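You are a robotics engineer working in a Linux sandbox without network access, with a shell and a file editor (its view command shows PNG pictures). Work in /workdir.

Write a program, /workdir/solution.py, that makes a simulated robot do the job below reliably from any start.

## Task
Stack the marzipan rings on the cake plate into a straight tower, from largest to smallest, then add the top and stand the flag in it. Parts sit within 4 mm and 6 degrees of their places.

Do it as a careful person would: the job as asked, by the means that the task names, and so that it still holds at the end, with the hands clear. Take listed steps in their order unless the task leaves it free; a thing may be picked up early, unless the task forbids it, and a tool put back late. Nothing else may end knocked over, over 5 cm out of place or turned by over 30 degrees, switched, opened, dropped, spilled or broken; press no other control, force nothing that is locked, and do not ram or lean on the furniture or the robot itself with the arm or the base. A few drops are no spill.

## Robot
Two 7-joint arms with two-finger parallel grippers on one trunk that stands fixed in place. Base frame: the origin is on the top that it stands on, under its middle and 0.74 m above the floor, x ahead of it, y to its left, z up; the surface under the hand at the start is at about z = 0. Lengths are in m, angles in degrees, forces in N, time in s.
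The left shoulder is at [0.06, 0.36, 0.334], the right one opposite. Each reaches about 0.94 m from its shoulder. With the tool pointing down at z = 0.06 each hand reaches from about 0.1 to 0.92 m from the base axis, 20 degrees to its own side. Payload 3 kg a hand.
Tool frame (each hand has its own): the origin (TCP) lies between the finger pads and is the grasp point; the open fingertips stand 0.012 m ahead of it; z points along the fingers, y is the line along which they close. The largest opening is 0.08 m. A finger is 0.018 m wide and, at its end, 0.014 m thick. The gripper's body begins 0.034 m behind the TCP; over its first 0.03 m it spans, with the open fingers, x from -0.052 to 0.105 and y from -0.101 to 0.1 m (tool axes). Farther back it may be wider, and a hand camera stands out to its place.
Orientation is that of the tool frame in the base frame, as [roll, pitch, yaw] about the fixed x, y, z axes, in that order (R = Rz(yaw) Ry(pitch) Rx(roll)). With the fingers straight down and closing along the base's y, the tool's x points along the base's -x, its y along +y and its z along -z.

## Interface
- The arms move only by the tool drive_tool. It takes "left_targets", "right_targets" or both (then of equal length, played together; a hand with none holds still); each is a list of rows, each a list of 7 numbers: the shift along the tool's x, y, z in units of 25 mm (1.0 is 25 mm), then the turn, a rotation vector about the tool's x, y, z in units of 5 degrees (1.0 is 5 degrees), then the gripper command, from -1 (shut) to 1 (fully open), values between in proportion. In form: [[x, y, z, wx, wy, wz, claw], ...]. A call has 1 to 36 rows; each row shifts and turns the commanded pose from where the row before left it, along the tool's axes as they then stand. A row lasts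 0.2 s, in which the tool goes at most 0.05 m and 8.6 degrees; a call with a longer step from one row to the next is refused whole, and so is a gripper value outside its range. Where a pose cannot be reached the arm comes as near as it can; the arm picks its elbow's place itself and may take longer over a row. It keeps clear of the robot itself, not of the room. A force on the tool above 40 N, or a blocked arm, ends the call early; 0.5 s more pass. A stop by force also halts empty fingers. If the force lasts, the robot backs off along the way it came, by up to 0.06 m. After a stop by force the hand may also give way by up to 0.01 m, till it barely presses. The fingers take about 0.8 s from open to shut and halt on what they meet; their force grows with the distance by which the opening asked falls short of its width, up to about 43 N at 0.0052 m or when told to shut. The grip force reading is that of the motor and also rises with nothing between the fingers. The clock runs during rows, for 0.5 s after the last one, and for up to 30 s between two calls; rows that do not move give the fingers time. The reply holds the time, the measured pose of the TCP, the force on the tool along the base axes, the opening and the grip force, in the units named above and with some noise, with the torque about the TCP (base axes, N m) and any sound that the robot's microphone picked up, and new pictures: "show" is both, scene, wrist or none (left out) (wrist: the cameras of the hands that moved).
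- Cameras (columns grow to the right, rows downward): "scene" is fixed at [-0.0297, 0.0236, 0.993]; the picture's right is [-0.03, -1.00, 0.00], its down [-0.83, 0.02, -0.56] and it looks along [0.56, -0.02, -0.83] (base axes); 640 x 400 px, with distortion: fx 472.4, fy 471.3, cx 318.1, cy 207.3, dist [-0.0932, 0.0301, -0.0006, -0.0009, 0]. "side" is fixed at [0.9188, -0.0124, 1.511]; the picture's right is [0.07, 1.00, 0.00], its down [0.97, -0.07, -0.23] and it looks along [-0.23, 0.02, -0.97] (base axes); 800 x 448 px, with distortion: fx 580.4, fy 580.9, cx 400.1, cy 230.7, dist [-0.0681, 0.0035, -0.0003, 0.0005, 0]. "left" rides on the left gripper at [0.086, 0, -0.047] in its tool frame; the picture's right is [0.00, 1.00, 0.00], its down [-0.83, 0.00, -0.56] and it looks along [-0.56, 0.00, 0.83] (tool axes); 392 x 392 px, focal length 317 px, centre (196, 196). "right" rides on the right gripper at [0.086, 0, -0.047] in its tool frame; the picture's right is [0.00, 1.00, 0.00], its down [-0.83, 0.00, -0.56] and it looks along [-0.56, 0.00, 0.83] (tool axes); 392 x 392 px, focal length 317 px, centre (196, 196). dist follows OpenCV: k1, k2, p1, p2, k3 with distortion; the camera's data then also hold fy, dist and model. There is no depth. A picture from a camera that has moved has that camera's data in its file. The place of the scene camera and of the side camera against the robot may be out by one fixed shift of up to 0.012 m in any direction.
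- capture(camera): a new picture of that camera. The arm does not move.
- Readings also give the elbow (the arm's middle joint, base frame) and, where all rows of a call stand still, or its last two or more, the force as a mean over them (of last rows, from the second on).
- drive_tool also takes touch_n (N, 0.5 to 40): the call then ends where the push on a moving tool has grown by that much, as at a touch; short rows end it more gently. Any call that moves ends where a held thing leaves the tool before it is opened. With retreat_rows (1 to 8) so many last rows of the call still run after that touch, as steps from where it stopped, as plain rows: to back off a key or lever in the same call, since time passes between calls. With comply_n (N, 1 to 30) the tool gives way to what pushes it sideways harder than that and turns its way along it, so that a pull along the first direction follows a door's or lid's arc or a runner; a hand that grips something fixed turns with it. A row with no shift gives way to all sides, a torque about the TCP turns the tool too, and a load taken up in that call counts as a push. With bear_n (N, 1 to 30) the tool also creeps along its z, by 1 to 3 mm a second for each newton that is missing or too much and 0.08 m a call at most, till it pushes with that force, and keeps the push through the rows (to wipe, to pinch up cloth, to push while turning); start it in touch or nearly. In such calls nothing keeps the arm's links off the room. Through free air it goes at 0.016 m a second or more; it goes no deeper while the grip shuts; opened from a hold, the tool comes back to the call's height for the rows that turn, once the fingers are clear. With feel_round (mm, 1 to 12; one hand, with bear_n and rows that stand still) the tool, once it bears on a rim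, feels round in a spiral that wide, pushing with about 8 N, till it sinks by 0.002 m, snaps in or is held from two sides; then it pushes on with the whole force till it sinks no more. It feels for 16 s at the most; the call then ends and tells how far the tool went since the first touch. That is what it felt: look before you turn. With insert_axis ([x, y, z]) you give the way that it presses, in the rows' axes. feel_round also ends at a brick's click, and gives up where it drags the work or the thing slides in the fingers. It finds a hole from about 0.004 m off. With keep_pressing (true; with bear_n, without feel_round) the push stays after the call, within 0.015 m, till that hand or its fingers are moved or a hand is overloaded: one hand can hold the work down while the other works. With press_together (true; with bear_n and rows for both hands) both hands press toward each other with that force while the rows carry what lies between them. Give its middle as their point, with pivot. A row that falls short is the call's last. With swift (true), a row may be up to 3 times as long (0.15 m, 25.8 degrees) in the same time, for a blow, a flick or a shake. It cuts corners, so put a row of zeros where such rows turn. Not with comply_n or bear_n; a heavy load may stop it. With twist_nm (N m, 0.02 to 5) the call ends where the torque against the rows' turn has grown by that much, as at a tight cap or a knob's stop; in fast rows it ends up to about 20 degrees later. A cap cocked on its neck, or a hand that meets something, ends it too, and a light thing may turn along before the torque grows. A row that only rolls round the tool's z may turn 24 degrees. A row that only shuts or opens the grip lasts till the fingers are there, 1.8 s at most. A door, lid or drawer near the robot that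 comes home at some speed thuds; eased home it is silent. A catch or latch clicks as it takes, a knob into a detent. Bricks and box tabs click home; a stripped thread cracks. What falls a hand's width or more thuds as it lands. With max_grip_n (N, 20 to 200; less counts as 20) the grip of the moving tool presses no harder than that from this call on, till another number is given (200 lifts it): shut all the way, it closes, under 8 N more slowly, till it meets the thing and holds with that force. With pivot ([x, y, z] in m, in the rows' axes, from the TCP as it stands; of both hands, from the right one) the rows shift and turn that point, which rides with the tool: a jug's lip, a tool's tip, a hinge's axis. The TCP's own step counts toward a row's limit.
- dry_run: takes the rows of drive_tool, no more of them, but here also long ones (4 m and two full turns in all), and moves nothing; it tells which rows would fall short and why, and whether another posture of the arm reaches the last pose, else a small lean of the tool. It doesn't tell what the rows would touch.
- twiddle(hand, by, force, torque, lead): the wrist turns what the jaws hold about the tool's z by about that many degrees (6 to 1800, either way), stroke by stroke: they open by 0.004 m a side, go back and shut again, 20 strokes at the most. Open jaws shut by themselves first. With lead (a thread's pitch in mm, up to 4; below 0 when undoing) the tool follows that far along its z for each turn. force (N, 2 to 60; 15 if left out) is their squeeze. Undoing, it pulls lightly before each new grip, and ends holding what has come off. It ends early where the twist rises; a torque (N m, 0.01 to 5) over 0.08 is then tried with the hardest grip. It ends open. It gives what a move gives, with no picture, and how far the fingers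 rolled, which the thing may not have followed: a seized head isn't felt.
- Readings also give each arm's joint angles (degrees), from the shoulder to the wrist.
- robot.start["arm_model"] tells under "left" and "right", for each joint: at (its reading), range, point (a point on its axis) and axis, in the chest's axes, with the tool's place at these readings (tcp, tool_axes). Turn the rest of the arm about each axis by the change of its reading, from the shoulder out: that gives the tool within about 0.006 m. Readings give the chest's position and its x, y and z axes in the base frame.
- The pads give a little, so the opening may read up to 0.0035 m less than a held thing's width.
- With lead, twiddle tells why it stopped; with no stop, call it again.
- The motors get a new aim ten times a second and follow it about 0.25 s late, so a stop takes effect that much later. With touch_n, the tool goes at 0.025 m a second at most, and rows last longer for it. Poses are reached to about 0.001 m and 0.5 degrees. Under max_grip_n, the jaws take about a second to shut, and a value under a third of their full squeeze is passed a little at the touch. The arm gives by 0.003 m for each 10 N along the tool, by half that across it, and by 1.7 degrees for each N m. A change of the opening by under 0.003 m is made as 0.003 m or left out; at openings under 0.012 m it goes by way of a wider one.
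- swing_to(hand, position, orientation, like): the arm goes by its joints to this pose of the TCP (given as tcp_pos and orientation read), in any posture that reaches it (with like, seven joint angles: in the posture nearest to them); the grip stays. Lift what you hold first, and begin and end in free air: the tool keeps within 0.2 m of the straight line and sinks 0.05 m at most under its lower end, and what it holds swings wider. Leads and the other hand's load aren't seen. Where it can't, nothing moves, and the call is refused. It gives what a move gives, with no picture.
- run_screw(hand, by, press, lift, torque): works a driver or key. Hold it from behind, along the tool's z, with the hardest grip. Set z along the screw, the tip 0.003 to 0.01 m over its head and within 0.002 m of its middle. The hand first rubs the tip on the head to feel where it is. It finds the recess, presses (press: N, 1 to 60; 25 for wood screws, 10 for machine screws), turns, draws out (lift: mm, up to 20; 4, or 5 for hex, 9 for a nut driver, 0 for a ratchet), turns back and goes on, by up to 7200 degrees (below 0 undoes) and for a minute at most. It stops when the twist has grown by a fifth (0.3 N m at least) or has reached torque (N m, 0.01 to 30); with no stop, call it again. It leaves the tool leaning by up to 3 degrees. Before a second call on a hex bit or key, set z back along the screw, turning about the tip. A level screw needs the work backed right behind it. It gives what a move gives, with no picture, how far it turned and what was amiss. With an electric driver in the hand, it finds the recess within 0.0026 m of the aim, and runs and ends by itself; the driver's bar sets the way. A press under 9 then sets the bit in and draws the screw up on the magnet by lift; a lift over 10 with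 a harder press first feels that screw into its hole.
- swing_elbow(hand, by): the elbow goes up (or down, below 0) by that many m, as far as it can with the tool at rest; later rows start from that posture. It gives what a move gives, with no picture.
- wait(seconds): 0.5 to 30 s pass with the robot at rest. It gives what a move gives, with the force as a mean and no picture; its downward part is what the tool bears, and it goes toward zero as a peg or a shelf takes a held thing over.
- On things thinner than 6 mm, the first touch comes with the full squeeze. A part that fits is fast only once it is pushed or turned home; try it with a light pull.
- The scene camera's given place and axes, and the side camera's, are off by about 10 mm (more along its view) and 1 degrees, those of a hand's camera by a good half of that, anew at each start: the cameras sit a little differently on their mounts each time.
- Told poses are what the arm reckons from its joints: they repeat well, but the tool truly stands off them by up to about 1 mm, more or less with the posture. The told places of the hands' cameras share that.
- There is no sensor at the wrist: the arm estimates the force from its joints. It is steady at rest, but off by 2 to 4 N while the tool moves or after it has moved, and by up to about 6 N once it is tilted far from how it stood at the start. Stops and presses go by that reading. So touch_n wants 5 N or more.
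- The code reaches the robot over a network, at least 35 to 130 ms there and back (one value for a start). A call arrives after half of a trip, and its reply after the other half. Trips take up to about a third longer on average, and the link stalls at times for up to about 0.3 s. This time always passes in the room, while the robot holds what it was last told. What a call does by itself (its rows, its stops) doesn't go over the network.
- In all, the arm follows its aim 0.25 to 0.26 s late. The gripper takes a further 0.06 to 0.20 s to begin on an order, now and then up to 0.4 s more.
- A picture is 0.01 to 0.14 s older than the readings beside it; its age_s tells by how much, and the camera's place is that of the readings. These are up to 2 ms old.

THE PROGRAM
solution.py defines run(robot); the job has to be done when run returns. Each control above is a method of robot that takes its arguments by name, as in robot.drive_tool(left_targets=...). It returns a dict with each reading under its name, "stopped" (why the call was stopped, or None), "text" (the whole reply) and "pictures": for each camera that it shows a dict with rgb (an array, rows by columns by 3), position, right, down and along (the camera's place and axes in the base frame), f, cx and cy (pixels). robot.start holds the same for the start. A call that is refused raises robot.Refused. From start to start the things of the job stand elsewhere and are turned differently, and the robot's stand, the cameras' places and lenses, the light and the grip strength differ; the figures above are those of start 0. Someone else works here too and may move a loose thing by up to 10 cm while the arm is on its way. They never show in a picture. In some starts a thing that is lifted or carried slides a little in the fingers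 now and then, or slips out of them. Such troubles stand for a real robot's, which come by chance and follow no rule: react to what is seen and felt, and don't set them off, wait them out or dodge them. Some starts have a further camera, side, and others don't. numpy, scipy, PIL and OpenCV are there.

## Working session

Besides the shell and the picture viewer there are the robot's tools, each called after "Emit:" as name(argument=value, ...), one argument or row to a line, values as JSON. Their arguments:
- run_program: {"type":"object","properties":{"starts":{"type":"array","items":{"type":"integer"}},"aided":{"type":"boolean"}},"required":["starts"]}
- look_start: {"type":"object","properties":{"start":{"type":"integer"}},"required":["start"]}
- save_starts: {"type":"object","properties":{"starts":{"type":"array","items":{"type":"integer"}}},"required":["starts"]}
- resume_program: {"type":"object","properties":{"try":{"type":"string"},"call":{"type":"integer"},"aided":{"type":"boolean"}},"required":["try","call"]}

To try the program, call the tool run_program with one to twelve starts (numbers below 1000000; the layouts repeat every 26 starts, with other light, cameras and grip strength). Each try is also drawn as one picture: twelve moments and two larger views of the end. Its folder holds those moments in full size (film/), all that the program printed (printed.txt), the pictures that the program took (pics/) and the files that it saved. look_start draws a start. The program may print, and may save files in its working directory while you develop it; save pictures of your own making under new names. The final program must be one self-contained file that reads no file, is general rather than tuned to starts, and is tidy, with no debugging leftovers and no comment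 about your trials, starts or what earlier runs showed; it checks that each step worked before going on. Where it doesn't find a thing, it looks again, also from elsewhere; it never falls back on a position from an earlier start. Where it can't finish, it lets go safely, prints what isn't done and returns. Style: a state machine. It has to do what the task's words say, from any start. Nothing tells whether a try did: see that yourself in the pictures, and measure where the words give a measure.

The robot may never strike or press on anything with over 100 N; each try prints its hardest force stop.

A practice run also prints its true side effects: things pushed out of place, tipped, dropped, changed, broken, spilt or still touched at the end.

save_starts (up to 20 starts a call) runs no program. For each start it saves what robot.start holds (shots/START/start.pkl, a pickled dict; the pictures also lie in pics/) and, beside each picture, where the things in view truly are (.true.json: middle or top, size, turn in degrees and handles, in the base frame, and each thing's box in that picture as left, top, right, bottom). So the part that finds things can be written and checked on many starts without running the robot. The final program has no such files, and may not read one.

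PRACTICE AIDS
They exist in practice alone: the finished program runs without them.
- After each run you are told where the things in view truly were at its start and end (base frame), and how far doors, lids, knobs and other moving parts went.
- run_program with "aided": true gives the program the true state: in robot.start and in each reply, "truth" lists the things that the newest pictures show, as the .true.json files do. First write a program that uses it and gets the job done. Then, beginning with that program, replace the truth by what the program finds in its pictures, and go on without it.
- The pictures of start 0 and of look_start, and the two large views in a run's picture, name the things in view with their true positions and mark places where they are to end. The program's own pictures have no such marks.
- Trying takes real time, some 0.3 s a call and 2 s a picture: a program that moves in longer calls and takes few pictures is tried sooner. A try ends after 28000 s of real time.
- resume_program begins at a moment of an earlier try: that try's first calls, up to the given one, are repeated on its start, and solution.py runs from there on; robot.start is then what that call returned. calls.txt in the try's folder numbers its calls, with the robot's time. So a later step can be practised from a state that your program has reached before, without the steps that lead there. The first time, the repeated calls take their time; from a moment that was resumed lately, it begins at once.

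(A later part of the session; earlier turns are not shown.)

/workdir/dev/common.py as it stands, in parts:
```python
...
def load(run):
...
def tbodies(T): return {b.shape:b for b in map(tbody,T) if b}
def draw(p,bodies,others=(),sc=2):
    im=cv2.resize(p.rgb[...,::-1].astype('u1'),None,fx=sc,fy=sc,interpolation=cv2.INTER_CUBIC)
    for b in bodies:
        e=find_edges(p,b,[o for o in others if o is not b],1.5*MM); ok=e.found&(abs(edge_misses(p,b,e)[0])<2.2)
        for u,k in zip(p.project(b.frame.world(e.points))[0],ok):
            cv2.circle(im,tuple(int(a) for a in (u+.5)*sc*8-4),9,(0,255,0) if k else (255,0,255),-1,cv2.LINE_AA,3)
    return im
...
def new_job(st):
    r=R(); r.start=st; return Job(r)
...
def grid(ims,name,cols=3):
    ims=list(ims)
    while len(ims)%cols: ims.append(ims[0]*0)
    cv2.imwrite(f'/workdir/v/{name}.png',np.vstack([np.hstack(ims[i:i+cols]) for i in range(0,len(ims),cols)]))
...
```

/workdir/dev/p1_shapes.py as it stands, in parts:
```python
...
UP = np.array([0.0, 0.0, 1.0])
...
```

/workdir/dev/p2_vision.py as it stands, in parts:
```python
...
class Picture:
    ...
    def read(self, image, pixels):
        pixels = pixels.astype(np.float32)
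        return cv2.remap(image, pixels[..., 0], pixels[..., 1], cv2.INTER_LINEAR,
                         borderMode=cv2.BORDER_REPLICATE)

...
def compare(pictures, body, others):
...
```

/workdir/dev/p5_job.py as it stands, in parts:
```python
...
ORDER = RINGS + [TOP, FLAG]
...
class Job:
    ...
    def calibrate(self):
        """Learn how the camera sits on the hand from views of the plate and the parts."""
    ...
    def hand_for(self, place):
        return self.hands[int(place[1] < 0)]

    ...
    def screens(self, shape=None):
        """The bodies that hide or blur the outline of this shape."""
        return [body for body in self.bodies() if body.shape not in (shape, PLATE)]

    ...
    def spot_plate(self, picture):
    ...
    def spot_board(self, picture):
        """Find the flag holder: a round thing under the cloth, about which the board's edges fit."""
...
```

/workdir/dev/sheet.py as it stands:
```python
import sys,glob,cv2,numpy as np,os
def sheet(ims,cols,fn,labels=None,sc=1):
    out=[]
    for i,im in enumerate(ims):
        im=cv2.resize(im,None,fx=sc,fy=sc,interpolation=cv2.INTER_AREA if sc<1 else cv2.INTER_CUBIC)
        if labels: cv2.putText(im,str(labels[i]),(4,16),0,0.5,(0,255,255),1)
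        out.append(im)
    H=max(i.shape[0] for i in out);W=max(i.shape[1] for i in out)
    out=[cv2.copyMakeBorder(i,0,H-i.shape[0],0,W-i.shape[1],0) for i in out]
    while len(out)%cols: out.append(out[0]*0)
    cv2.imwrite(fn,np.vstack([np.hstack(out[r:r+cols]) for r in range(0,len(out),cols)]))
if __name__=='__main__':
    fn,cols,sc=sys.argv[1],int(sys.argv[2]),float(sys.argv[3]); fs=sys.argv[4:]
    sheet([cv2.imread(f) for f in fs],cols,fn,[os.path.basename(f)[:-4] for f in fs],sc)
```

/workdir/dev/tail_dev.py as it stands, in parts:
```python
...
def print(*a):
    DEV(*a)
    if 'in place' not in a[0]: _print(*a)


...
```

```bash
cd /workdir/dev; cat p5_job.py; cat tail_dev.py
```

```text
# ----------------------------------------------------------------------- job

ORDER = RINGS + [TOP, FLAG]
FLAG_DEPTH = 23.5 * MM
HOVER = 0.055
WELL_PLACED = 2.2 * MM
MAX_TRIES = 7
MAX_SETBACKS = 25
# Yaw, pitch, distance and aim beside the plate of the views that calibrate a camera.
CALIBRATION_VIEWS = ((-20, 0, 0.32, 0.12), (45, -12, 0.23, 0.0), (90, 15, 0.38, 0.15),
                     (135, 0, 0.3, 0.08))


class Job:
    """The state machine.  Each state does one step and returns the next state."""

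    def __init__(self, robot):
        self.robot = robot
        self.hands = [Hand(robot, "left"), Hand(robot, "right")]
        self.hand = self.hands[0]
        self.uncalibrated = list(self.hands)
        self.plate = self.holder = self.board = self.overview = None
        self.plate_found = False
        self.loose = {}
        self.tower = []
        self.grip = self.gripped = self.load = self.imprint = self.last_seen = None
        self.tries = Counter()
        self.setbacks = 0
        self.faults = []

    def run(self):
        state = self.choose
        while state:
            try:
                state = state()
            except (Setback, self.robot.Refused) as trouble:
                self.setbacks += 1
                print(f"{self.shape.name}: {trouble}")
                state = self.recover if self.setbacks < MAX_SETBACKS else self.finish

    # ---- states

    def choose(self):
        if self.uncalibrated or not self.plate_found:
            return self.find_plate
        if len(self.tower) == len(ORDER):
            return self.finish
        self.tries[self.shape] += 1
        if self.tries[self.shape] > MAX_TRIES:
            return self.finish
        return self.inspect if self.shape in self.loose else self.search

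    def find_plate(self):
        for picture in self.lookouts(self.uncalibrated[:1] or self.hands):
            if not self.plate_found:
                self.spot_plate(picture)
            if not self.board:
                self.spot_board(picture)
            if self.plate_found and self.board:
                self.overview = picture
                return self.calibrate if self.uncalibrated else self.choose
        self.faults.append("the plate or the board was not found")
        return self.finish

    def calibrate(self):
        """Learn how the camera sits on the hand from views of the plate and the parts."""
        hand, plate, camera = self.hand, self.plate, self.hand.camera
        pictures = [self.overview]
        for yaw, pitch, distance, aside in CALIBRATION_VIEWS:
            target = plate.middle + [0.03, hand.side * aside, 0]
            yaw -= 15 * (self.setbacks % 4)
            pictures.append(self.look(hand, target, distance, -hand.side * yaw, pitch))
        fit([(picture, plate) for picture in pictures], {plate: LEVEL}, (), WIDEST, camera)
        if not (compare(pictures, plate, ()).good()
                and all(compare([picture], plate, ()).share > 0.4 for picture in pictures)):
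            self.plate_found, camera.mount = False, camera.told
            raise Setback("the views of the plate disagree")
        camera.doubt = MM
        self.see_holder(pictures)
        self.discover(pictures)
        sightings = [(picture, body) for picture, body in product(pictures, self.bodies())
                     if body.shape is not FLAG and picture.overlooks(body)
                     and match([picture], body, NEARBY, self.screens(body.shape), NARROW).good()]
        fit(sightings, {body: LEVEL if body.tilt < 2 else LOOSE for _, body in sightings},
            self.screens(), NARROW, camera)
        self.loose[FLAG] = Body(FLAG, self.holder.pos)
        fly_cloth(pictures, self.loose[FLAG])
        self.uncalibrated.remove(hand)
        return self.choose

    def search(self):
        """Look for the part from place after place; then once more, taking nothing as known."""
        for _ in range(2):
            for picture in self.lookouts(self.hands):
                self.refresh(picture)
                if self.shape in self.loose:
                    return self.inspect
            self.loose = {shape: body for shape, body in self.loose.items() if shape is FLAG}
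        self.faults.append(f"the {self.shape.name} was not found")
        return self.finish

    def inspect(self):
        """Measure the part from near by and again from just above the grip."""
        shape = self.shape
        part = self.loose[shape]
        self.last_seen = part.pos
        grip = plan_grip(part, self.hands, self.room(shape))
        hand = grip.hand if grip else self.hand_for(part.pos)
        first = self.look(hand, part.middle, 0.17 + max(2 * shape.radius, shape.height) / 2,
                          hand.yaw(grip.pose) if grip else 0)
        self.refresh(first)
        if shape not in self.loose:
            raise Setback("it is no longer where it was")
        part = self.loose[shape]
        grip = plan_grip(part, [hand], self.room(shape))
        if not grip:
            raise Setback("there is no room to take it")
        hand.opening = grip.opening
        second = self.travel(grip.pose.backed(APPROACH), look=True)
        found = self.settle([first, second], part)
        if not (found.good() and compare([second], found.body, self.screens(shape)).good(seen=0)):
            raise Setback("the two views of it disagree")
        self.loose[shape] = found.body
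        start, end = part.frame, found.body.frame
        if np.linalg.norm(end.pos - start.pos) > 5 * MM or angle_between(part.axis, found.body.axis) > 7:
            return self.choose
        self.grip = Pose(end.world(start.local(grip.pose.pos)),
                         end.axes @ start.axes.T @ grip.pose.axes)
        return self.grasp

    def grasp(self):
        hand, shape = self.hand, self.shape
        part = self.loose[shape]
        picture = hand.move([self.grip], touch=8, look=True)
        if np.linalg.norm(hand.pose.pos - self.grip.pos) > 3 * MM:
            raise Setback("the fingers met something on the way down")
        there = match([picture], part, NEARBY, self.screens(shape), NARROW)
        DEV("share at grip", round(there.share, 2), round(there.seen, 2), np.round((there.body.pos - part.pos) @ hand.pose.axes / MM, 1))
        if there.share < 0.4 or apart(there.body.pos, part.pos) > 4 * MM:
            raise Setback("it is not between the fingers")
        hold = hold_for(shape)
        hand.pinch(hold)
        self.load = self.gripped = self.loose.pop(shape).carried(self.grip, TOOL)
        if hold.radius:
            self.load.side = -unit(self.load.pos * [0, 1, 0])
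        self.imprint = Imprint(hand.picture(), self.load) if shape in RINGS else None
        hand.move([hand.pose.shifted(0.035 * part.axis)], pace=0.02)
        return self.carry

    def carry(self):
        """Bring the part over the tower and see how it and the tower stand."""
        yaw = plan_placing(self.hand, self.load, self.seat(), self.room(self.shape, tower=False))
        above = self.seat() + UP * (FLAG_DEPTH + 0.03 if self.shape is FLAG else HOVER)
        picture = self.travel(placing_pose(self.load, above, yaw), look=True)
        if not self.see_load(picture):
            raise Setback("it has shifted too far in the fingers")
        self.see_tower(picture)
        return self.set_down

    def set_down(self):
        self.put(self.seat())
        return self.verify

    def verify(self):
        """Measure the part on the tower; it is taken again if it does not sit well."""
        shape, hand = self.shape, self.hand
        part, pictures = self.loose[shape], []
        yaw = hand.yaw(hand.pose)
        for turned in (0, -np.copysign(80, hand.twist(hand.pose))):
            pictures.append(self.look(hand, part.middle, 0.2 + shape.height / 2, yaw + turned))
            self.see_plate(pictures[-1])
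            found = self.settle(pictures, part)
            off = apart(found.body.pos, self.seat())
            sits = (found.good(seen=0.25) and abs(found.body.pos[2] - self.seat()[2]) < 4 * MM
                    and found.body.tilt < (6 if shape is FLAG else 4))
            if sits and off < WELL_PLACED and shape is not FLAG:
                break
        del self.loose[shape]
        if sits and off < WELL_PLACED + 0.3 * MM * self.tries[shape]:
            print(f"{shape.name}: in place, {off / MM:.1f} mm and {found.body.tilt:.1f} degrees off")
            self.tower.append(found.body)
            self.last_seen = None
        elif found.good(seen=0.25):
            print(f"{shape.name}: {off / MM:.1f} mm and {found.body.tilt:.1f} degrees off")
            self.loose[shape] = found.body
        else:
            self.last_seen = self.seat()
        return self.choose

    def recover(self):
        """Get the hand empty and free again."""
        hand = self.hand
        if self.load and hand.holding:
            if self.shape is FLAG:
                return self.back_off
            self.put_aside()
            return self.choose
        if self.load:
            self.last_seen, self.load = self.held.pos * [1, 1, 0], None
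        if hand.squeeze > 1:
            hand.set_fingers(min(hand.gap + 0.012, OPEN))
        if hand.pose.pos[2] < 0.3:
            hand.move([hand.within_reach(hand.pose.backed(0.04))], pace=0.02)
        return self.choose

    def back_off(self):
        """Lift the flag clear and turn the hand, to see it and the top from another side."""
        hand = self.hand
        self.tries[FLAG] += 1
        if self.tries[FLAG] > MAX_TRIES:
            return self.finish
        hand.move([hand.within_reach(hand.pose.shifted(0.03 * UP))], pace=0.02)
        spin = turn("z", -np.copysign(50, hand.twist(hand.pose)))
        self.travel(Pose(hand.pose.pos, spin @ hand.pose.axes))
        return self.carry

    def finish(self):
        """Let go of anything still held, take the hands away and say what is left undone."""
        for step in (self.put_aside, self.let_go, self.rest_hands):
            try:
                step()
            except (Setback, self.robot.Refused) as trouble:
                self.faults.append(str(trouble))
        left = [shape.name for shape in ORDER[len(self.tower):]]
        print("Not done: " + ", ".join(left) if left else "The tower is complete.")
        for fault in self.faults:
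            print(fault)

    # ---- what is known

    @property
    def shape(self):
        """The part whose turn it is."""
        return ORDER[min(len(self.tower), len(ORDER) - 1)]

    @property
    def held(self):
        """The load, in the base frame."""
        return self.load.carried(TOOL, self.hand.pose)

    def seat(self):
        """Where that part belongs."""
        if self.shape is FLAG:
            return self.tower[-1].pos + UP * (TOP.height - FLAG_DEPTH)
        return self.plate.pos + UP * (PLATE_FLOOR + len(self.tower) * RINGS[0].height)

    def bodies(self):
        return [body for body in (self.plate, self.holder, *self.tower, *self.loose.values()) if body]

    def hand_for(self, place):
        return self.hands[int(place[1] < 0)]

    def overhang(self, body):
        """How far a body's middle lies beyond the board's edge; below zero over the board."""
        return box_distance(self.board.local(body.pos)[:2], *BOARD)

    def rests(self, body, picture):
        """Whether a part seen at this height can rest there.  One of the wrong size cannot."""
        slack = 0.025 * np.linalg.norm(picture.pose.pos - body.pos)
        if body.lowest < -slack or self.overhang(body) < -4 * MM and body.pos[2] < BOARD_HEIGHT - slack:
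            return False
        return body.lowest < BOARD_HEIGHT + slack or body.shape is self.shape and any(
            apart(body.pos, other.pos) < body.shape.radius + other.shape.radius
            and body.lowest < other.pos[2] + other.shape.height + slack
            for other in self.bodies() if other.shape is not body.shape)

    def screens(self, shape=None):
        """The bodies that hide or blur the outline of this shape."""
        return [body for body in self.bodies() if body.shape not in (shape, PLATE)]

    def room(self, without=None, tower=True):
        return Room([body for body in self.bodies() if body.shape is not without
                     and (tower or body not in (self.plate, *self.tower))], self.board)

    # ---- seeing

    def spot_plate(self, picture):
        for place in likely_places(picture, PLATE, BOARD_HEIGHT, 3):
            found = match([picture], Body(PLATE, place), Belief((0.03,) * 3, LEVEL.tilt),
                          self.screens())
            if found.good(seen=0.3) and abs(found.body.pos[2] - BOARD_HEIGHT) < 0.03:
                self.move_plate(np.append(found.body.pos[:2], BOARD_HEIGHT))
                self.plate_found = True
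                return

    def move_plate(self, place):
        for body in self.tower:
            body.pos = body.pos + (place - self.plate.pos)
        self.plate = Body(PLATE, place)

    def spot_board(self, picture):
        """Find the flag holder: a round thing under the cloth, about which the board's edges fit."""
        best = 1.6
        for place in likely_places(picture, HOLDER, BOARD_HEIGHT, 30):
            found = match([picture], Body(HOLDER, place), LEVEL, (), NARROW)
            if found.share < 0.45:
                continue
            board = max((Pose(found.body.pos, turn("z", yaw)) for yaw in range(-12, 13)),
                        key=lambda board: board_contrast(picture, board))
            flag = Body(FLAG, board.pos)
            score = found.share + fly_cloth([picture], flag) + board_contrast(picture, board) / 60
            if score > best:
                best, self.board, self.holder = score, board, Body(HOLDER, board.pos)
                self.loose[FLAG] = flag

    def settle(self, pictures, guess):
        """Fit a part near a guess; it counts as lying level if that fits about as well."""
        others = self.screens(guess.shape)
        free = match_loose(pictures, guess, others)
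        if guess.shape is FLAG:
            return free
        place, radius = free.body.pos, guess.shape.radius
        overhang = self.overhang(free.body)
        height = BOARD_HEIGHT if overhang < radius / 2 else 0
        if apart(place, self.seat()) < 0.025:
            height = self.seat()[2]
        sight = place - pictures[-1].pose.pos
        level = match(pictures, guess.upright(place + sight * (height - place[2]) / sight[2]),
                      LEVEL, others, NARROW)
        on_edge = -8 * MM < overhang < radius + 8 * MM
        return level if level.share > min(free.share - 0.07, 1 if on_edge else 0.7) else free

    def discover(self, pictures):
        """Find in the first picture the parts whose places are unknown; the others check them."""
        accounted = [body.shape for body in (*self.bodies(), self.load) if body]
        picture, finds = pictures[0], []
        for shape in (shape for shape in ORDER[:-1] if shape not in accounted):
            places = likely_places(picture, shape, BOARD_HEIGHT, 3)
            for place in places + [self.seat()] * (shape is self.shape and self.tries[shape] > 1):
                found = match_loose([picture], Body(shape, place), self.screens())
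                if found.share > 0.5 and picture.overlooks(found.body):
                    found = self.settle([p for p in pictures if p.overlooks(found.body)], found.body)
                    if found.good(seen=0.45) and self.rests(found.body, picture):
                        finds.append(found)
        for found in sorted(finds, key=lambda found: -found.share):
            body = found.body
            if body.shape not in self.loose and not any(
                    picture.lines_up(body, other) for other in self.loose.values()
                    if other.shape is not FLAG):
                self.loose[body.shape] = body

    def discover_flag(self, picture):
        self.see_holder([picture])
        for place in (self.holder.pos, self.seat()):
            flag = Body(FLAG, place)
            if fly_cloth([picture], flag) > 0.3:
                found = self.settle([picture], flag)
                if found.good(seen=0.25):
                    self.loose[FLAG] = found.body

    def refresh(self, picture):
        """Bring all that the picture shows up to date."""
        self.see_plate(picture)
        for shape, body in list(self.loose.items()):
            seen = compare([picture], body, self.screens(shape))
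            doubted = seen.seen > 0.5 and seen.share < 0.8 and picture.overlooks(body)
            if shape is self.shape or doubted and shape is not FLAG:
                found = self.settle([picture], body)
                if found.good(seen=0.25) and self.rests(found.body, picture):
                    self.loose[shape] = found.body
                else:
                    del self.loose[shape]
        self.discover([picture])
        if self.shape is FLAG and FLAG not in self.loose:
            self.discover_flag(picture)

    def see_holder(self, pictures):
        found = match_holder(pictures, self.holder)
        if found.good():
            self.holder, self.board = found.body, Pose(found.body.pos, self.board.axes)

    def see_plate(self, picture):
        if not picture.overlooks(self.plate):
            return
        others = self.screens() + ([self.load.carried(TOOL, picture.tool)] if self.load else [])
        found = match([picture], self.plate, Belief((3 * MM, 3 * MM, 0.1 * MM), LEVEL.tilt), others)
        if found.good(seen=0.2):
            self.move_plate(found.body.pos)
        elif found.seen > 0.2 and found.share < 0.4:
            self.plate_found = False
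            raise Setback("the plate is no longer where it was")

    def see_tower(self, picture):
        self.see_plate(picture)
        if self.shape is FLAG:
            found = match([picture], self.tower[-1], LEVEL,
                          [*self.screens(TOP), self.load.carried(TOOL, picture.tool)], NARROW)
            if found.good(seen=0.25):
                self.tower[-1] = found.body

    def see_load(self, picture):
        """See how the part now lies in the fingers; return whether that could be made out."""
        if self.imprint:
            seen = self.imprint.follow(picture)
            DEV("imprint", round(self.imprint.likeness, 3), np.round(self.imprint.slide[:3] / MM, 1), np.round(np.degrees(self.imprint.slide[3:]), 1))
        else:
            found = match_held(picture, self.gripped, self.screens() if self.shape is TOP else ())
            DEV("held", round(found.share, 2), round(found.seen, 2), np.round(picture.tool.local(found.body.pos) / MM, 1), np.round(found.body.axis @ picture.tool.axes, 3))
            seen = found.body.carried(picture.tool, TOOL) if found.good(seen=0.1) else None
        self.load = seen or self.load
        return seen is not None

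    # ---- moving

    def travel(self, goal, look=False):
        hand = self.hand
        way = self.room().route(hand, goal, max(hand.gap, hand.opening), self.load)
        return hand.move(way, 0.035 if self.load else 0.045, look=look)

    def use(self, hand):
        """Give the work to this hand, with the other one out of its way."""
        for other in self.hands:
            away = np.linalg.norm(other.pose.pos - other.rest.pos) > 0.02
            if away and other is not hand or other.contorted:
                self.hand = other
                self.travel(other.rest)
                if other.contorted:
                    other.straighten()
        self.hand = hand

    def rest_hands(self):
        self.use(None)

    def look(self, hand, target, distance, yaw, pitch=0):
        self.use(hand)
        hand.opening = OPEN
        screens = [body for body in self.screens(self.shape)
                   if body.middle[2] > target[2] + 0.02 and apart(body.pos, target) > 0.02]
        return self.travel(plan_view(hand, target, distance, yaw, pitch, self.room(), screens), True)

    def lookouts(self, hands):
        """Yield pictures of where the part was last seen, then of all that is within reach."""
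        spots = [] if self.last_seen is None else [(self.last_seen, 0.33, 10)]
        spots += [((0.58, 0.22 * hand.side, 0), 0.54, 34) for hand in hands]
        spots += [((x, y * hand.side, 0), 0.38, 34) for hand in hands
                  for x, y in ((0.72, 0.1), (0.45, 0.1), (0.4, 0.42), (0.72, 0.42))]
        for place, distance, pitch in spots:
            yield self.look(self.hand_for(place), np.array(place), distance, 0, pitch)

    def put(self, seat):
        """Lower the load from above onto the seat, by touch, and let it go."""
        hand, shape = self.hand, self.load.shape
        yaw = np.degrees(np.arctan2(*(hand.pose.axes @ placing_pose(self.load, seat, 0).axes.T)[1::-1, 0]))
        near = seat + UP * (FLAG_DEPTH * (shape is FLAG) + 0.011)
        for _ in range(3):
            self.see_load(hand.move([placing_pose(self.load, near, yaw)], pace=0.02, look=True))
            if apart(self.held.pos, seat) < 2 * MM and self.held.tilt < 1.2:
                break
        self.shift_load(seat + UP * (RIM_LIFT if shape is RINGS[0] else -2 * MM), touch=5)
        if self.held.pos[2] > seat[2] + 9 * MM:
            raise Setback("it met something on the way down")
        self.let_go()
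        self.loose[shape].pos = seat

    def shift_load(self, place, **options):
        return self.hand.move([self.hand.pose.shifted(place - self.held.pos)], **options)

    def let_go(self):
        hand = self.hand
        if self.load:
            self.loose[self.load.shape] = self.load.carried(TOOL, hand.pose)
            self.load = None
            hand.set_fingers(min(hand.gap + 0.013, OPEN))
            hand.move([hand.pose.backed(0.035)], pace=0.025)

    def put_aside(self):
        """Set the load down on the nearest free spot of the board; the flag, in its holder."""
        if not self.load:
            return
        hand, shape = self.hand, self.load.shape
        spots = [self.holder.pos]
        if shape is not FLAG:
            ranges = [np.arange(low + shape.radius, high - shape.radius, 0.02)
                      for low, high in zip(*BOARD)]
            spots = self.board.world(np.array(list(product(*ranges, [0.0]))))

        def cost(spot):
            gap = min(apart(spot, body.pos) - body.shape.radius - shape.radius
                      for body in self.bodies())
            return apart(spot, hand.rest.pos) + 20 * max(0.045 - gap, 0)

        spot = min(spots, key=cost)
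        yaw = plan_placing(hand, self.load, spot, self.room(HOLDER))
        self.travel(placing_pose(self.load, spot + HOVER * UP, yaw))
        self.put(spot)


def run(robot):
    Job(robot).run()


import pickle as _pickle, time as _time, traceback as _tb, sys as _sys


_out = []
_print = print


def DEV(*a):
    _out.append(' '.join(map(str, a)))


def print(*a):
    DEV(*a)
    if 'in place' not in a[0]: _print(*a)


class _Rec:
    def __init__(self, robot):
        self.robot, self.start, self.Refused, self.log, self.job, self.n = robot, robot.start, robot.Refused, [], None, 0
        self.cpu = _time.process_time(); self.truth = {}

    def __getattr__(self, name):
        def call(**kw):
            f = _sys._getframe(1); stack = []
            while f: stack.append(f.f_code.co_name); f = f.f_back
            stack = [s for s in stack[::-1] if hasattr(Job, s) and s not in ('run',)]
            cpu = _time.process_time() - self.cpu
            rep = getattr(self.robot, name)(**kw); self.n += 1
            job = self.job; h = job.hand.name if job.hand else 'left'
            tag = '/'.join(stack) + ' ' + job.shape.name
            snap = dict(bodies=[(b.shape.name, b.pos.copy(), b.axis.copy()) for b in job.bodies()], load=job.load and (job.load.shape.name, job.load.pos.copy(), job.load.axis.copy()), mounts={x.name: tuple(x.camera.mount) for x in job.hands}, n=self.n)
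            self.log.append((tag, {**rep, 'snap': snap}))
            if h + '_tcp_pos' in rep:
                rows = kw.get(h + '_targets', [])
                extra = ''
                for o in rep.get('truth') or []:
                    nm = f"{o['size'][0] * 1000:.0f} mm ring" if o['name'] == 'marzipan ring' else o['name'].split()[-1]
                    c = np.array(o['centre'])
                    if nm == job.shape.name and job.load:
                        ax = Rotation.from_euler('xyz', rep[h + '_orientation'], degrees=True).as_matrix()
                        extra += f" held true {np.round((c - rep[h + '_tcp_pos']) @ ax * 1000, 1)} tilt {o['tilt']} est {np.round(job.load.middle * 1000, 1)}"
                    elif nm in self.truth and nm not in ('leaflet',) and np.linalg.norm(c - self.truth[nm]) > 0.0025:
                        extra += f" MOVED {nm} {self.truth[nm]}->{c} tilt {o['tilt']}"
                    self.truth[nm] = c
                DEV(f"   [{self.n}] t={rep['time_s']} cpu={cpu:.1f} {tag} {h[0]} {name if name != 'drive_tool' else len(rows)} p={rep[h + '_tcp_pos']} o={rep[h + '_orientation']} F={rep[h + '_contact_force']} gap={rep[h + '_finger_gap']} {rep[h + '_grasp_force']} q={[round(q) for q in rep[h + '_joint angles']]} {(rep['stopped'] or '')[:110]}{extra}")
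            self.cpu = _time.process_time()
            return rep
        return call


_make = Job


def run(robot):
    rec = _Rec(robot)
    rec.job = job = _make(rec)
    try:
        job.run()
    except Exception:
        _tb.print_exc(file=_sys.stdout)
    finally:
        for h in job.hands: DEV(h.name, 'mount', np.round(h.camera.told.local(h.camera.mount.pos) * 1000, 1))
        open('dev.txt', 'w').write('\n'.join(_out) + '\n')
        _pickle.dump((rec.start, rec.log), open('log.pkl', 'wb'))
```

```bash
cd /workdir/dev; cat common.py; for f in b hist bel v acc; do echo "--- $f"; cat /tmp/$f.py; done; ls /workdir/runs | tail -30; ls /workdir/shots
```

```text
import sys,pickle,time; sys.path.insert(0,'/workdir/dev')
from sheet import sheet
import glob
src=''.join(open(f).read() for f in sorted(glob.glob('/workdir/dev/p[0-9]_*.py')))
exec(compile(src,'sol','exec'))
np.set_printoptions(precision=2,suppress=True,linewidth=200)
def tool_of(r,h): return Pose(np.array(r[h+'_tcp_pos']),Rotation.from_euler('xyz',r[h+'_orientation'],degrees=True).as_matrix())
def load(run):
    st,log=pickle.load(open(f'/workdir/runs/{run}/log.pkl','rb'))
    cams={h:Camera(tool_of(st,h),st['pictures'][h]) for h in('left','right')}
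    P=[]
    for tag,r in log:
        for h,s in r['pictures'].items():
            if h in cams and h+'_tcp_pos' in r:
                p=Picture(cams[h],s,r[h+'_tcp_pos'],r[h+'_finger_gap']); p.tag=tag; p.hand=h; p.truth=r.get('truth'); P.append(p)
    return st,cams,P
def tbody(o):
    n=o['name']; c=np.array(o['centre'])
    sh=RINGS[round((.145-o['size'][0])/.01)] if n=='marzipan ring' else TOP if 'top' in n else PLATE if 'plate' in n else FLAG if 'flag' in n else None
    if sh is None: return None
    if sh is FLAG: c=c-.02*np.array([np.cos(np.radians(o['yaw'])),np.sin(np.radians(o['yaw'])),0])
    b=Body(sh,c-UP*sh.height/2); b.ttilt=o['tilt']; return b
def tbodies(T): return {b.shape:b for b in map(tbody,T) if b}
def draw(p,bodies,others=(),sc=2):
    im=cv2.resize(p.rgb[...,::-1].astype('u1'),None,fx=sc,fy=sc,interpolation=cv2.INTER_CUBIC)
    for b in bodies:
        e=find_edges(p,b,[o for o in others if o is not b],1.5*MM); ok=e.found&(abs(edge_misses(p,b,e)[0])<2.2)
        for u,k in zip(p.project(b.frame.world(e.points))[0],ok):
            cv2.circle(im,tuple(int(a) for a in (u+.5)*sc*8-4),9,(0,255,0) if k else (255,0,255),-1,cv2.LINE_AA,3)
    return im
def mount(c): return c.told.local(c.mount.pos)*1000,np.degrees(Rotation.from_matrix(c.told.axes.T@c.mount.axes).as_rotvec())

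def use_mounts(cams):
    M=pickle.load(open('/workdir/v/mounts.pkl','rb'))
    for c in cams.values():
        k=tuple(np.round(c.told.pos,7))
        if k in M: c.mount=Pose(*M[k]); c.doubt=MM

import json,os
def load_pics(run):
    """pictures of a run without a log, from its pics folder"""
    s=int(run.split('start')[1]); d=f'/workdir/runs/{run}/pics'
    def shot(f):
        j=json.load(open(f[:-3]+'json')); j['rgb']=cv2.imread(f)[...,::-1]; return j
    st=pickle.load(open(f'/workdir/shots/{s}/start.pkl','rb')) if os.path.exists(f'/workdir/shots/{s}/start.pkl') else None
    cams={h:Camera(tool_of(st,h),st['pictures'][h]) for h in('left','right')}
    P=[]
    for f in sorted(glob.glob(d+'/*.png'),key=lambda f:int(os.path.basename(f).split('_')[0])):
        n,h=os.path.basename(f)[:-4].split('_')
        if h in cams and int(n)>0:
            j=shot(f); c=cams[h]; ax=Camera.axes_of(j)@c.told.axes.T
            p=Picture(c,j,np.array(j['position'])-ax@c.told.pos,0.08); p.hand=h; p.n=int(n); P.append(p)
    return st,cams,P
def start_truth(s):
    T={}
    for f in glob.glob(f'/workdir/shots/{s}/pics/*.true.json'):
        d=json.load(open(f)); d=d if isinstance(d,list) else d.get('things',d)
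        for o in d: T[(o['name'],round(o['size'][0],3))]=o
    return list(T.values())
class R: pass
def new_job(st):
    r=R(); r.start=st; return Job(r)
def snaps(run):
    """pictures by call number, each with the camera mount and the beliefs of that moment"""
    st,log=pickle.load(open(f'/workdir/runs/{run}/log.pkl','rb'))
    out={}
    for k,(tag,r) in enumerate(log):
        for h,s in r['pictures'].items():
            if h in ('left','right') and h+'_tcp_pos' in r:
                cam=Camera(tool_of(st,h),st['pictures'][h]); nx=log[min(k+1,len(log)-1)][1]['snap']
                cam.mount=Pose(*nx['mounts'][h]); cam.doubt=MM
                p=Picture(cam,s,r[h+'_tcp_pos'],r[h+'_finger_gap']); p.tag=tag; p.hand=h; p.truth=r.get('truth')
                S={x.name:x for x in ORDER+[PLATE,HOLDER]}
                p.before={S[n]:Body(S[n],a,b) for n,a,b in r['snap']['bodies']}
                p.after={S[n]:Body(S[n],a,b) for n,a,b in nx['bodies']}
                l=r['snap']['load']; p.load=l and Body(S[l[0]],l[1],l[2])
                out[r['snap']['n']]=p
    return out
def grid(ims,name,cols=3):
    ims=list(ims)
    while len(ims)%cols: ims.append(ims[0]*0)
    cv2.imwrite(f'/workdir/v/{name}.png',np.vstack([np.hstack(ims[i:i+cols]) for i in range(0,len(ims),cols)]))
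def oval(pics,body,others):
    """level fit with an extra stretch: returns pos, mean radius error, ovality amplitude and direction"""
    b=match(pics,body,LEVEL,others,NARROW).body
    E=[find_edges(p,b,others,3.5*MM) for p in pics]
    def res(x):
        out=[]
        for p,e in zip(pics,E):
            q=e.points.copy(); a=np.arctan2(q[:,1],q[:,0]); r=np.hypot(q[:,0],q[:,1])
            q[:,:2]*=(1+(x[2]+x[3]*np.cos(2*a)+x[4]*np.sin(2*a))*MM/b.shape.radius)[:,None]
            px,_=p.project(b.pos+q+np.array([x[0],x[1],0])*MM)
            out.append(((px-e.pixels)*e.normals).sum(1)[e.found])
        return np.concatenate(out)
    r=least_squares(res,np.zeros(5),loss='cauchy',f_scale=.7); x=r.x
    return f'pos {np.round(b.pos[:2]*1000+x[:2],1)} dr {x[2]:.2f} oval {np.hypot(x[3],x[4]):.2f} short dir {(np.degrees(np.arctan2(x[4],x[3]))/2+90)%180:.0f} med {np.median(abs(r.fun)):.2f}'
--- b
exec(open('/workdir/dev/common.py').read())
import io,contextlib
for run in sys.argv[1:]:
    s=int(run.split('start')[1]); st,cams,P=load_pics(run); TT=start_truth(s); T=tbodies(TT)
    J=new_job(st); t0=time.process_time()
    for hand in J.hands:
        hand.camera=cams[hand.name]; P5=[p for p in P if p.hand==hand.name][:5]
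        if len(P5)<5: continue
        J.hand=hand; it=iter(P5[1:]); J.look=lambda *a,**k: next(it)
        if not J.plate_found: J.spot_plate(P5[0])
        if not J.board: J.spot_board(P5[0])
        if not J.board or not J.plate_found: print(run,'no board/plate',J.plate_found); break
        J.overview=P5[0]
        try: J.calibrate()
        except Setback as e: print(run,hand.name,e)
    bad=[]
    for sh in ORDER[:-1]:
        b=J.loose.get(sh); t=T.get(sh)
        if t is None: bad.append(f'{sh.name}:notruth'); continue
        c=t.pos+UP*sh.height/2
        if b is None: bad.append(f'{sh.name}: MISSING {c[:2]} t{t.ttilt}')
        elif np.linalg.norm(b.middle-c)>.004 or abs(b.tilt-t.ttilt)>4: bad.append(f'{sh.name}: {np.round((b.middle-c)*1000)} {b.tilt:.0f}/{t.ttilt}')
    print(run,f'{time.process_time()-t0:.1f}s','tilted',[(sh.name[:3],t.ttilt) for sh,t in T.items() if t.ttilt>4],bad)
--- hist
import sys; sys.path.insert(0,'/workdir/dev')
exec(open('/workdir/dev/common.py').read())
for run in sys.argv[1:]:
    st,log=pickle.load(open(f'/workdir/runs/{run}/log.pkl','rb'))
    T={b.shape.name:b for b in tbodies(st['truth']).values()}; prev={}
    print(run)
    for k,(t,r) in enumerate(log):
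        B={nm:(a,b) for nm,a,b in r['snap']['bodies']}
        for nm in T:
            if nm=='flag' or (r['snap']['load'] and r['snap']['load'][0]==nm) or 'put' in t: continue
            e=(B[nm][0]-T[nm].pos)*1000 if nm in B else None
            s='none' if e is None else 'ok' if np.abs(e).max()<4 else f'{np.round(e)} tilt {angle_between(B[nm][1],UP):.0f}/{T[nm].ttilt}'
            if s!=prev.get(nm,'none') and (s!='ok' or nm in prev and prev[nm] not in('none',)) : print('  after',k,log[k-1][0],':',nm,s)
            prev[nm]=s
        T.update({b.shape.name:b for b in tbodies(r.get('truth') or []).values()})
--- bel
import sys; sys.path.insert(0,'/workdir/dev')
exec(open('/workdir/dev/common.py').read())
run,n=sys.argv[1],int(sys.argv[2])
st,log=pickle.load(open(f'/workdir/runs/{run}/log.pkl','rb'))
T={}
for t,r in log[:n]: T.update({b.shape.name:b for b in tbodies(r.get('truth') or []).values()})
print(run,log[n][0])
for nm,a,b in log[n][1]['snap']['bodies']:
    e=(a-T[nm].pos)*1000 if nm in T else np.zeros(3)
    if len(sys.argv)>3 or np.abs(e).max()>2.5 or 'flag' in nm: print(' ',nm,a*1000,'tilt',round(angle_between(b,UP),1),'err',e, T[nm].ttilt if nm in T else '')
print('  known',len(log[n][1]['snap']['bodies']))
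--- v
import sys; sys.path.insert(0,'/workdir/dev')
exec(open('/workdir/dev/common.py').read())
ims=[]
for a in sys.argv[2:]:
    run,ns=a.split(':'); S=snaps(run)
    for n in map(int,ns.split(',')):
        p=S[n]; B=list(p.after.values())
        im=draw(p,B,[b for b in B if b.shape is not PLATE],2)[::1]
        for b in B:
            u=p.project(b.middle)[0]*2
            cv2.putText(im,b.shape.name.split()[0],(int(u[0])-12,int(u[1])+4),0,.45,(0,255,255),1,cv2.LINE_AA)
        cv2.putText(im,f'{run} {n} {p.tag}',(5,15),0,.5,(0,0,255),1,cv2.LINE_AA)
        ims.append(cv2.resize(im,(660,660),interpolation=cv2.INTER_AREA))
grid(ims,sys.argv[1],min(3,len(ims)))
--- acc
import sys; sys.path.insert(0,'/workdir/dev')
exec(open('/workdir/dev/common.py').read())
A=[]
for run in sys.argv[1:]:
    st,log=pickle.load(open(f'/workdir/runs/{run}/log.pkl','rb'))
    print(run)
    T={}
    for k,(tag,r) in enumerate(log):
        T.update({b.shape.name:b for b in tbodies(r.get('truth') or []).values()})
        if tag.startswith('set_down/put/let_go') and not log[k-1][0].startswith('set_down/put/let_go'):
            nm=tag.split(' ',1)[1]
            h=[h for h in('left','right') if log[k-1][1][h+'_grasp_force']>1]
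            if not h: continue
            h=h[0]; pr=log[k-1][1]; tool=tool_of(pr,h); snap=pr['snap']
            pl=[a for n,a,b in snap['bodies'] if n=='plate'][0]
            est=tool.world(snap['load'][1])
            j=k
            while j<len(log)-1 and log[j][0].endswith(nm): j+=1
            T2=dict(T); T2.update({b.shape.name:b for b in tbodies(log[j-1][1].get('truth') or []).values()})
            ver=[a for n,a,b in log[j][1]['snap']['bodies'] if n==nm]; pl2=[a for n,a,b in log[j][1]['snap']['bodies'] if n=='plate'][0]
            tt=lambda v:(v*[1,1,0]@tool.axes)[:2]*1000
            if not ver: continue
            row=np.r_[tt(T2[nm].pos-T2['plate'].pos),tt(est-pl),tt(ver[0]-pl2),tt(pl-T2['plate'].pos),tt(ver[0]-T2[nm].pos)]
            print(f'{nm:12s} {h[0]} true off {row[:2]} est at release {row[2:4]} verify {row[4:6]} plate err {row[6:8]} part err {row[8:]} z {ver[0][2]*1000:.1f}')
            A.append((nm,row))
for nm in [s.name for s in ORDER]:
    R=np.array([r for n,r in A if n==nm])
    if len(R): print(nm,R.mean(0),'rms',np.sqrt((R[:,:2]**2).sum(1).mean()).round(2))
010_start9
011_start0
011_start1
011_start2
011_start9
012_start0
012_start13
012_start17
012_start2
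012_start25
012_start3
012_start4
012_start8
013_start1
013_start25
013_start6
013_start9
014_start6
015_start6
016_start6
017_start6
018_start6
019_start0
019_start12
019_start24
019_start28
019_start29
019_start31
019_start33
019_start4
0
1
10
11
12
13
14
15
16
17
18
19
2
20
21
22
23
24
25
26
27
28
29
3
30
31
32
33
34
35
36
37
38
39
4
5
6
7
8
9
```

```bash
cd /workdir; (python3 /tmp/b.py 019_start0 019_start12 019_start28 019_start29 013_start1 013_start25 > /tmp/o1.txt 2>&1 &) ; python3 /tmp/b.py 019_start31 019_start4 019_start24 019_start33 013_start6 013_start9; sleep 5; cat /tmp/o1.txt
```

```text
019_start31 22.8s tilted [('115', 9), ('55 ', 19)] ['55 mm ring: [-1. -0. -2.] 24/19']
019_start4 18.3s tilted [('125', 10), ('115', 11), ('65 ', 20)] ['125 mm ring: [ 3. -3. -6.] 9/10', '115 mm ring: [-1.  2. -8.] 9/11', 'top: [-120.  470.  -14.] 79/0']
019_start24 15.8s tilted [('115', 8), ('95 ', 13)] ['95 mm ring: [ 1.  2. -5.] 13/13']
019_start33 19.8s tilted [('125', 9), ('95 ', 12)] ['125 mm ring: [ 6. -1. -9.] 7/9', '95 mm ring: [ 2.  4. -6.] 12/12']
013_start6 15.6s tilted [('95 ', 13)] ['95 mm ring: [ 2.  2. -7.] 14/13']
013_start9 17.0s tilted [] []
019_start0 no board/plate True
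019_start0 0.5s tilted [('145', 8), ('125', 9), ('115', 9), ('95 ', 11)] ['145 mm ring: MISSING [ 0.38 -0.42] t8', '135 mm ring: MISSING [0.42 0.18] t0', '125 mm ring: MISSING [ 0.65 -0.42] t9', '115 mm ring: MISSING [0.34 0.39] t9', '105 mm ring: MISSING [ 0.4 -0.2] t0', '95 mm ring: MISSING [0.54 0.43] t11', '85 mm ring: MISSING [ 0.52 -0.17] t0', '75 mm ring: MISSING [0.59 0.22] t0', '65 mm ring: MISSING [ 0.66 -0.16] t0', '55 mm ring: MISSING [0.68 0.15] t0', 'top: MISSING [ 0.66 -0.07] t0']
019_start12 23.5s tilted [('95 ', 12), ('55 ', 15)] ['95 mm ring: MISSING [0.83 0.42] t12', '85 mm ring: [ 37. 636.  -0.] 0/0', '55 mm ring: MISSING [0.73 0.46] t15', 'top: MISSING [ 0.81 -0.03] t0']
019_start28 14.6s tilted [('115', 10)] ['115 mm ring: [ 1.  3. -7.] 8/10']
019_start29 15.7s tilted [] ['65 mm ring: [-261.   57.   -5.] 36/0']
013_start1 19.5s tilted [('145', 8), ('115', 8), ('top', 25)] ['115 mm ring: [-1.  1. -5.] 7/8', 'top: MISSING [ 0.74 -0.04] t25']
013_start25 16.3s tilted [] []
```

```bash
cd /workdir; cat > /tmp/b.py <<'EOF'
exec(open('/workdir/dev/common.py').read())
ims=[]
for run in sys.argv[1:]:
    st,cams,P=load(run); T=tbodies(st['truth'])
    st_,log=pickle.load(open(f'/workdir/runs/{run}/log.pkl','rb'))
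    for t,r in log[:30]:
        for k,v in tbodies(r.get('truth') or []).items(): T.setdefault(k,v)
    J=new_job(st); t0=time.process_time()
    for hand in J.hands:
        hand.camera=cams[hand.name]
        F=[p for p in P if p.hand==hand.name and p.tag.startswith('find_plate')]; C=[p for p in P if p.hand==hand.name and p.tag.startswith('calibrate')][:4]
        if len(C)<4: continue
        J.hand=hand; it=iter(C); J.look=lambda *a,**k: next(it)
        for p in F:
            if not J.plate_found: J.spot_plate(p)
            if not J.board: J.spot_board(p)
        if not J.board or not J.plate_found: print(run,'no board/plate',J.plate_found); break
        J.overview=F[-1]
        try: J.calibrate()
        except Setback as e: print(run,hand.name,e)
        hand.pics=[F[-1]]+C
    bad=[]
    for sh in ORDER[:-1]:
        b=J.loose.get(sh); t=T.get(sh)
        if t is None: bad.append(f'{sh.name}:notruth'); continue
        c=t.pos+UP*sh.height/2
        if b is None: bad.append(f'{sh.name}: MISSING {c[:2]} t{t.ttilt}')
        elif np.linalg.norm(b.middle-c)>.004 or abs(b.tilt-t.ttilt)>4:
            bad.append(f'{sh.name}: {np.round((b.middle-c)*1000)} {b.tilt:.0f}/{t.ttilt}')
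            if np.linalg.norm(b.middle-c)>.015:
                h=J.hand_for(b.pos); sc=J.screens(sh)
                bad.append([tuple(np.round(compare([p],b,sc)[1:],2)) for p in h.pics])
                ims.append(draw(h.pics[0],[b],sc,2))
    print(run,len(F),f'{time.process_time()-t0:.1f}s','tilted',[(sh.name[:3],t.ttilt) for sh,t in T.items() if t.ttilt>4],bad)
if ims: grid([cv2.resize(i,(660,660)) for i in ims],'ph_'+sys.argv[1],min(3,len(ims)))
EOF
(python3 /tmp/b.py 019_start0  > /tmp/o1.txt 2>&1 &) ; python3 /tmp/b.py 019_start4 019_start12 019_start29; cat /tmp/o1.txt
```

```text
019_start4 1 16.2s tilted [('125', 10), ('115', 11), ('65 ', 20)] ['125 mm ring: [ 2. -2. -6.] 9/10', '115 mm ring: [-0.  2. -8.] 9/11', 'top: [-120.  469.  -14.] 79/0', [(np.float64(1.0), np.float64(0.57)), (np.float64(0.0), np.float64(0.0)), (np.float64(0.0), np.float64(0.0)), (np.float64(0.0), np.float64(0.0)), (np.float64(0.0), np.float64(0.0))]]
019_start12 1 18.0s tilted [('95 ', 12), ('55 ', 15)] ['95 mm ring: MISSING [0.83 0.42] t12', '65 mm ring: [ 41. 519.   1.] 16/0', [(np.float64(0.86), np.float64(0.54)), (np.float64(0.0), np.float64(0.02)), (np.float64(0.0), np.float64(0.0)), (np.float64(0.0), np.float64(0.0)), (np.float64(0.0), np.float64(0.0))], '55 mm ring: MISSING [0.73 0.46] t15', 'top: MISSING [ 0.81 -0.03] t0']
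019_start29 1 14.2s tilted [] []
019_start0 1 13.0s tilted [('145', 8), ('125', 9), ('115', 9), ('95 ', 11)] ['135 mm ring: MISSING [0.42 0.18] t0', '125 mm ring: [ 2. -1. -5.] 7/9', '115 mm ring: MISSING [0.34 0.39] t9', '95 mm ring: MISSING [0.54 0.43] t11']
```

View /workdir/v/ph_019_start4.png

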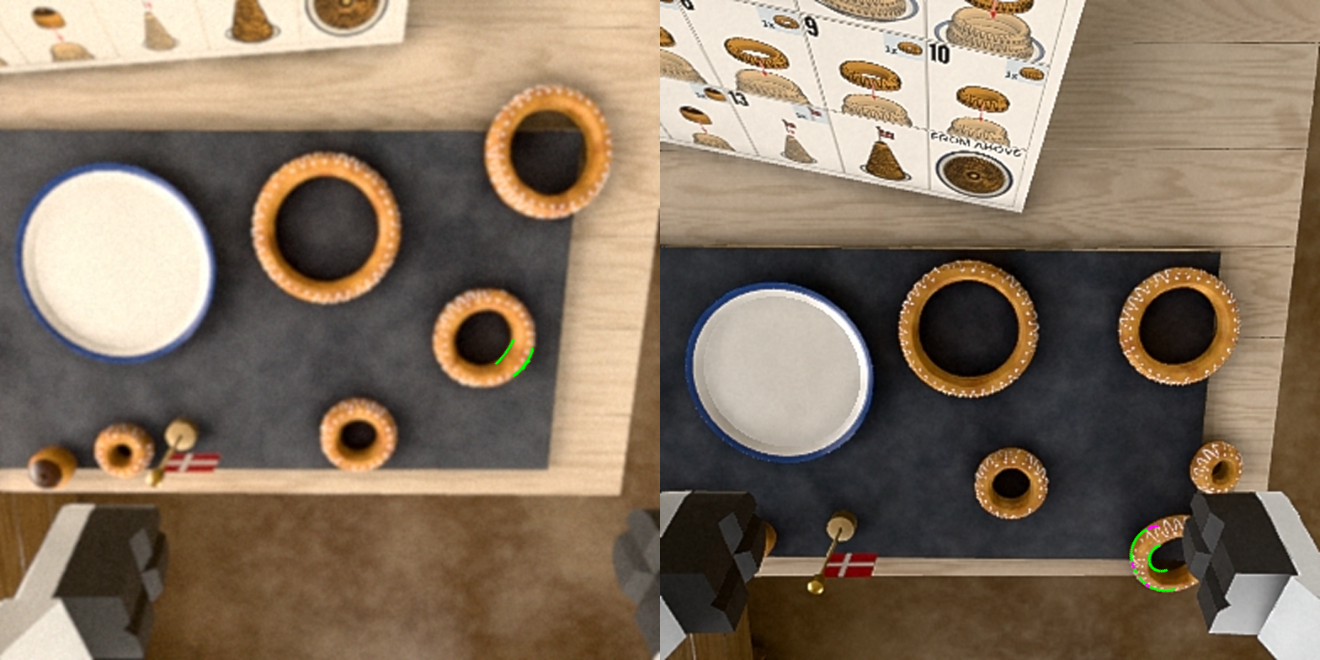

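```bash
cd /workdir; python3 /tmp/v.py a 019_start0:1,2,3,4,5,6; grep -n "\[[0-9]\]\|\[1[0-4]\]" runs/019_start0/dev.txt | cut -c1-200; grep -v "^   \[" runs/019_start0/dev.txt | head -20
```

```text
1:   [1] t=2.2 cpu=0.0 find_plate/lookouts/look/use/travel 145 mm ring r 8 p=[0.6602, -0.4607, 0.3344] o=[-180.0, 0.0, 179.9] F=[0.4, -2.2, -1.1] gap=0.08 0.1 q=[-5, 10, -5, 105, 1, 65, -10] 
2:   [2] t=4.4 cpu=0.0 find_plate/lookouts/look/travel 145 mm ring l 8 p=[0.5285, 0.2192, 0.4527] o=[179.9, -22.0, 179.9] F=[0.8, 0.6, 0.2] gap=0.08 0.0 q=[10, 1, 4, 96, 5, 103, 14] 
3:   [3] t=10.8 cpu=0.6 find_plate/lookouts/look/travel 145 mm ring l 26 p=[0.6989, 0.0639, 0.2933] o=[-180.0, -33.5, 60.2] F=[-0.2, 1.8, 2.5] gap=0.08 0.1 q=[23, 32, 14, 82, -42, 75, -71] 
4:   [4] t=16.5 cpu=0.3 calibrate/look/travel 145 mm ring l 24 p=[0.4107, 0.1127, 0.2355] o=[179.7, 0.3, 179.8] F=[1.3, 1.0, 0.7] gap=0.08 0.1 q=[21, -12, 14, 148, 4, 44, 32] 
5:   [5] t=19.3 cpu=0.0 calibrate/look/travel 145 mm ring l 11 p=[0.4524, 0.0419, 0.1495] o=[-180.0, 12.1, 134.8] F=[0.6, 1.3, 1.0] gap=0.08 0.1 q=[24, 8, 15, 144, -2, 16, -5] 
6:   [6] t=22.5 cpu=0.1 calibrate/look/travel 145 mm ring l 13 p=[0.5048, 0.1974, 0.3095] o=[180.0, -15.2, 90.4] F=[0.6, 0.6, 0.8] gap=0.08 0.1 q=[16, -8, 8, 130, -14, 65, -58] 
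7:   [7] t=25.5 cpu=0.1 calibrate/look/travel 145 mm ring l 12 p=[0.5623, 0.1307, 0.2201] o=[180.0, 0.1, 44.9] F=[0.1, 2.0, 1.4] gap=0.08 0.0 q=[16, 9, 9, 125, -2, 46, -109] 
8:   [8] t=37.8 cpu=7.3 find_plate/lookouts/look/use/travel 145 mm ring l 22 p=[0.661, 0.4602, 0.3327] o=[179.9, -0.2, 179.8] F=[-0.5, 2.0, 0.5] gap=0.08 0.1 q=[2, 11, -12, 105, 2, 65, -11] 
9:   [9] t=40.4 cpu=0.1 find_plate/lookouts/look/travel 145 mm ring r 10 p=[0.5287, -0.219, 0.4533] o=[179.8, -21.9, 180.0] F=[1.0, -1.8, -0.8] gap=0.08 0.2 q=[8, 1, 6, 97, 6, 103, 15] 
10:   [10] t=42.8 cpu=0.0 calibrate/look/travel 145 mm ring r 9 p=[0.4011, -0.126, 0.2376] o=[-179.7, -0.3, -179.8] F=[0.8, -0.7, 1.1] gap=0.08 0.0 q=[16, -16, 18, 150, 7, 45, 29] 
11:   [11] t=45.6 cpu=0.1 calibrate/look/travel 145 mm ring r 11 p=[0.4434, -0.0568, 0.1515] o=[-179.7, 12.3, -134.9] F=[1.6, -0.9, -0.5] gap=0.08 0.1 q=[20, 6, 18, 148, -2, 15, -6] 
12:   [12] t=48.8 cpu=0.1 calibrate/look/travel 145 mm ring r 13 p=[0.4949, -0.2106, 0.3106] o=[179.8, -14.8, -89.9] F=[1.3, -1.1, -0.6] gap=0.08 0.1 q=[13, -10, 10, 133, -13, 64, -61] 
13:   [13] t=51.6 cpu=0.1 calibrate/look/travel 145 mm ring r 11 p=[0.5533, -0.1465, 0.2206] o=[179.8, 0.1, -45.2] F=[-0.5, -0.9, -0.2] gap=0.08 0.0 q=[14, 7, 9, 128, -2, 46, -110] 
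14:   [14] t=63.1 cpu=8.5 inspect/look/travel 145 mm ring r 12 p=[0.3744, -0.4664, 0.1702] o=[-179.9, -0.1, -100.0] F=[-0.3, -0.8, -0.7] gap=0.08 0.1 q=[-11, -20, -9, 168, -6, 32, -94] 
share at grip 0.8571428571428571 0.3
imprint 0.986 [-0.6  0.1  0.5] [ 0.3 -1.2 -0.2]
imprint 0.987 [-0.6  0.1  0.6] [ 0.4 -1.2 -0.2]
145 mm ring: in place, 0.6 mm and 0.2 degrees off
share at grip 0.948051948051948 0.2779783393501805
imprint 0.957 [-0.1 -0.2  0. ] [-0.  -0.   0.2]
imprint 0.957 [-0.1 -0.2 -0. ] [-0.  -0.   0.2]
135 mm ring: in place, 1.3 mm and 0.2 degrees off
share at grip 0.9263157894736842 0.35447761194029853
imprint 0.983 [ 0.  -0.   0.2] [-0.5  0.4 -0.1]
imprint 0.985 [-0.   0.   0.2] [-0.4  0.3 -0.1]
125 mm ring: in place, 0.5 mm and 0.1 degrees off
115 mm ring: there is no room to take it
115 mm ring: there is no room to take it
115 mm ring: there is no room to take it
115 mm ring: there is no room to take it
115 mm ring: there is no room to take it
115 mm ring: there is no room to take it
115 mm ring: there is no room to take it
Not done: 115 mm ring, 105 mm ring, 95 mm ring, 85 mm ring, 75 mm ring, 65 mm ring, 55 mm ring, top, flagTraceback (most recent call last):
  File "/tmp/v.py", line 7, in <module>
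    p=S[n]; B=list(p.after.values())
      ~^^^
KeyError: 1
```

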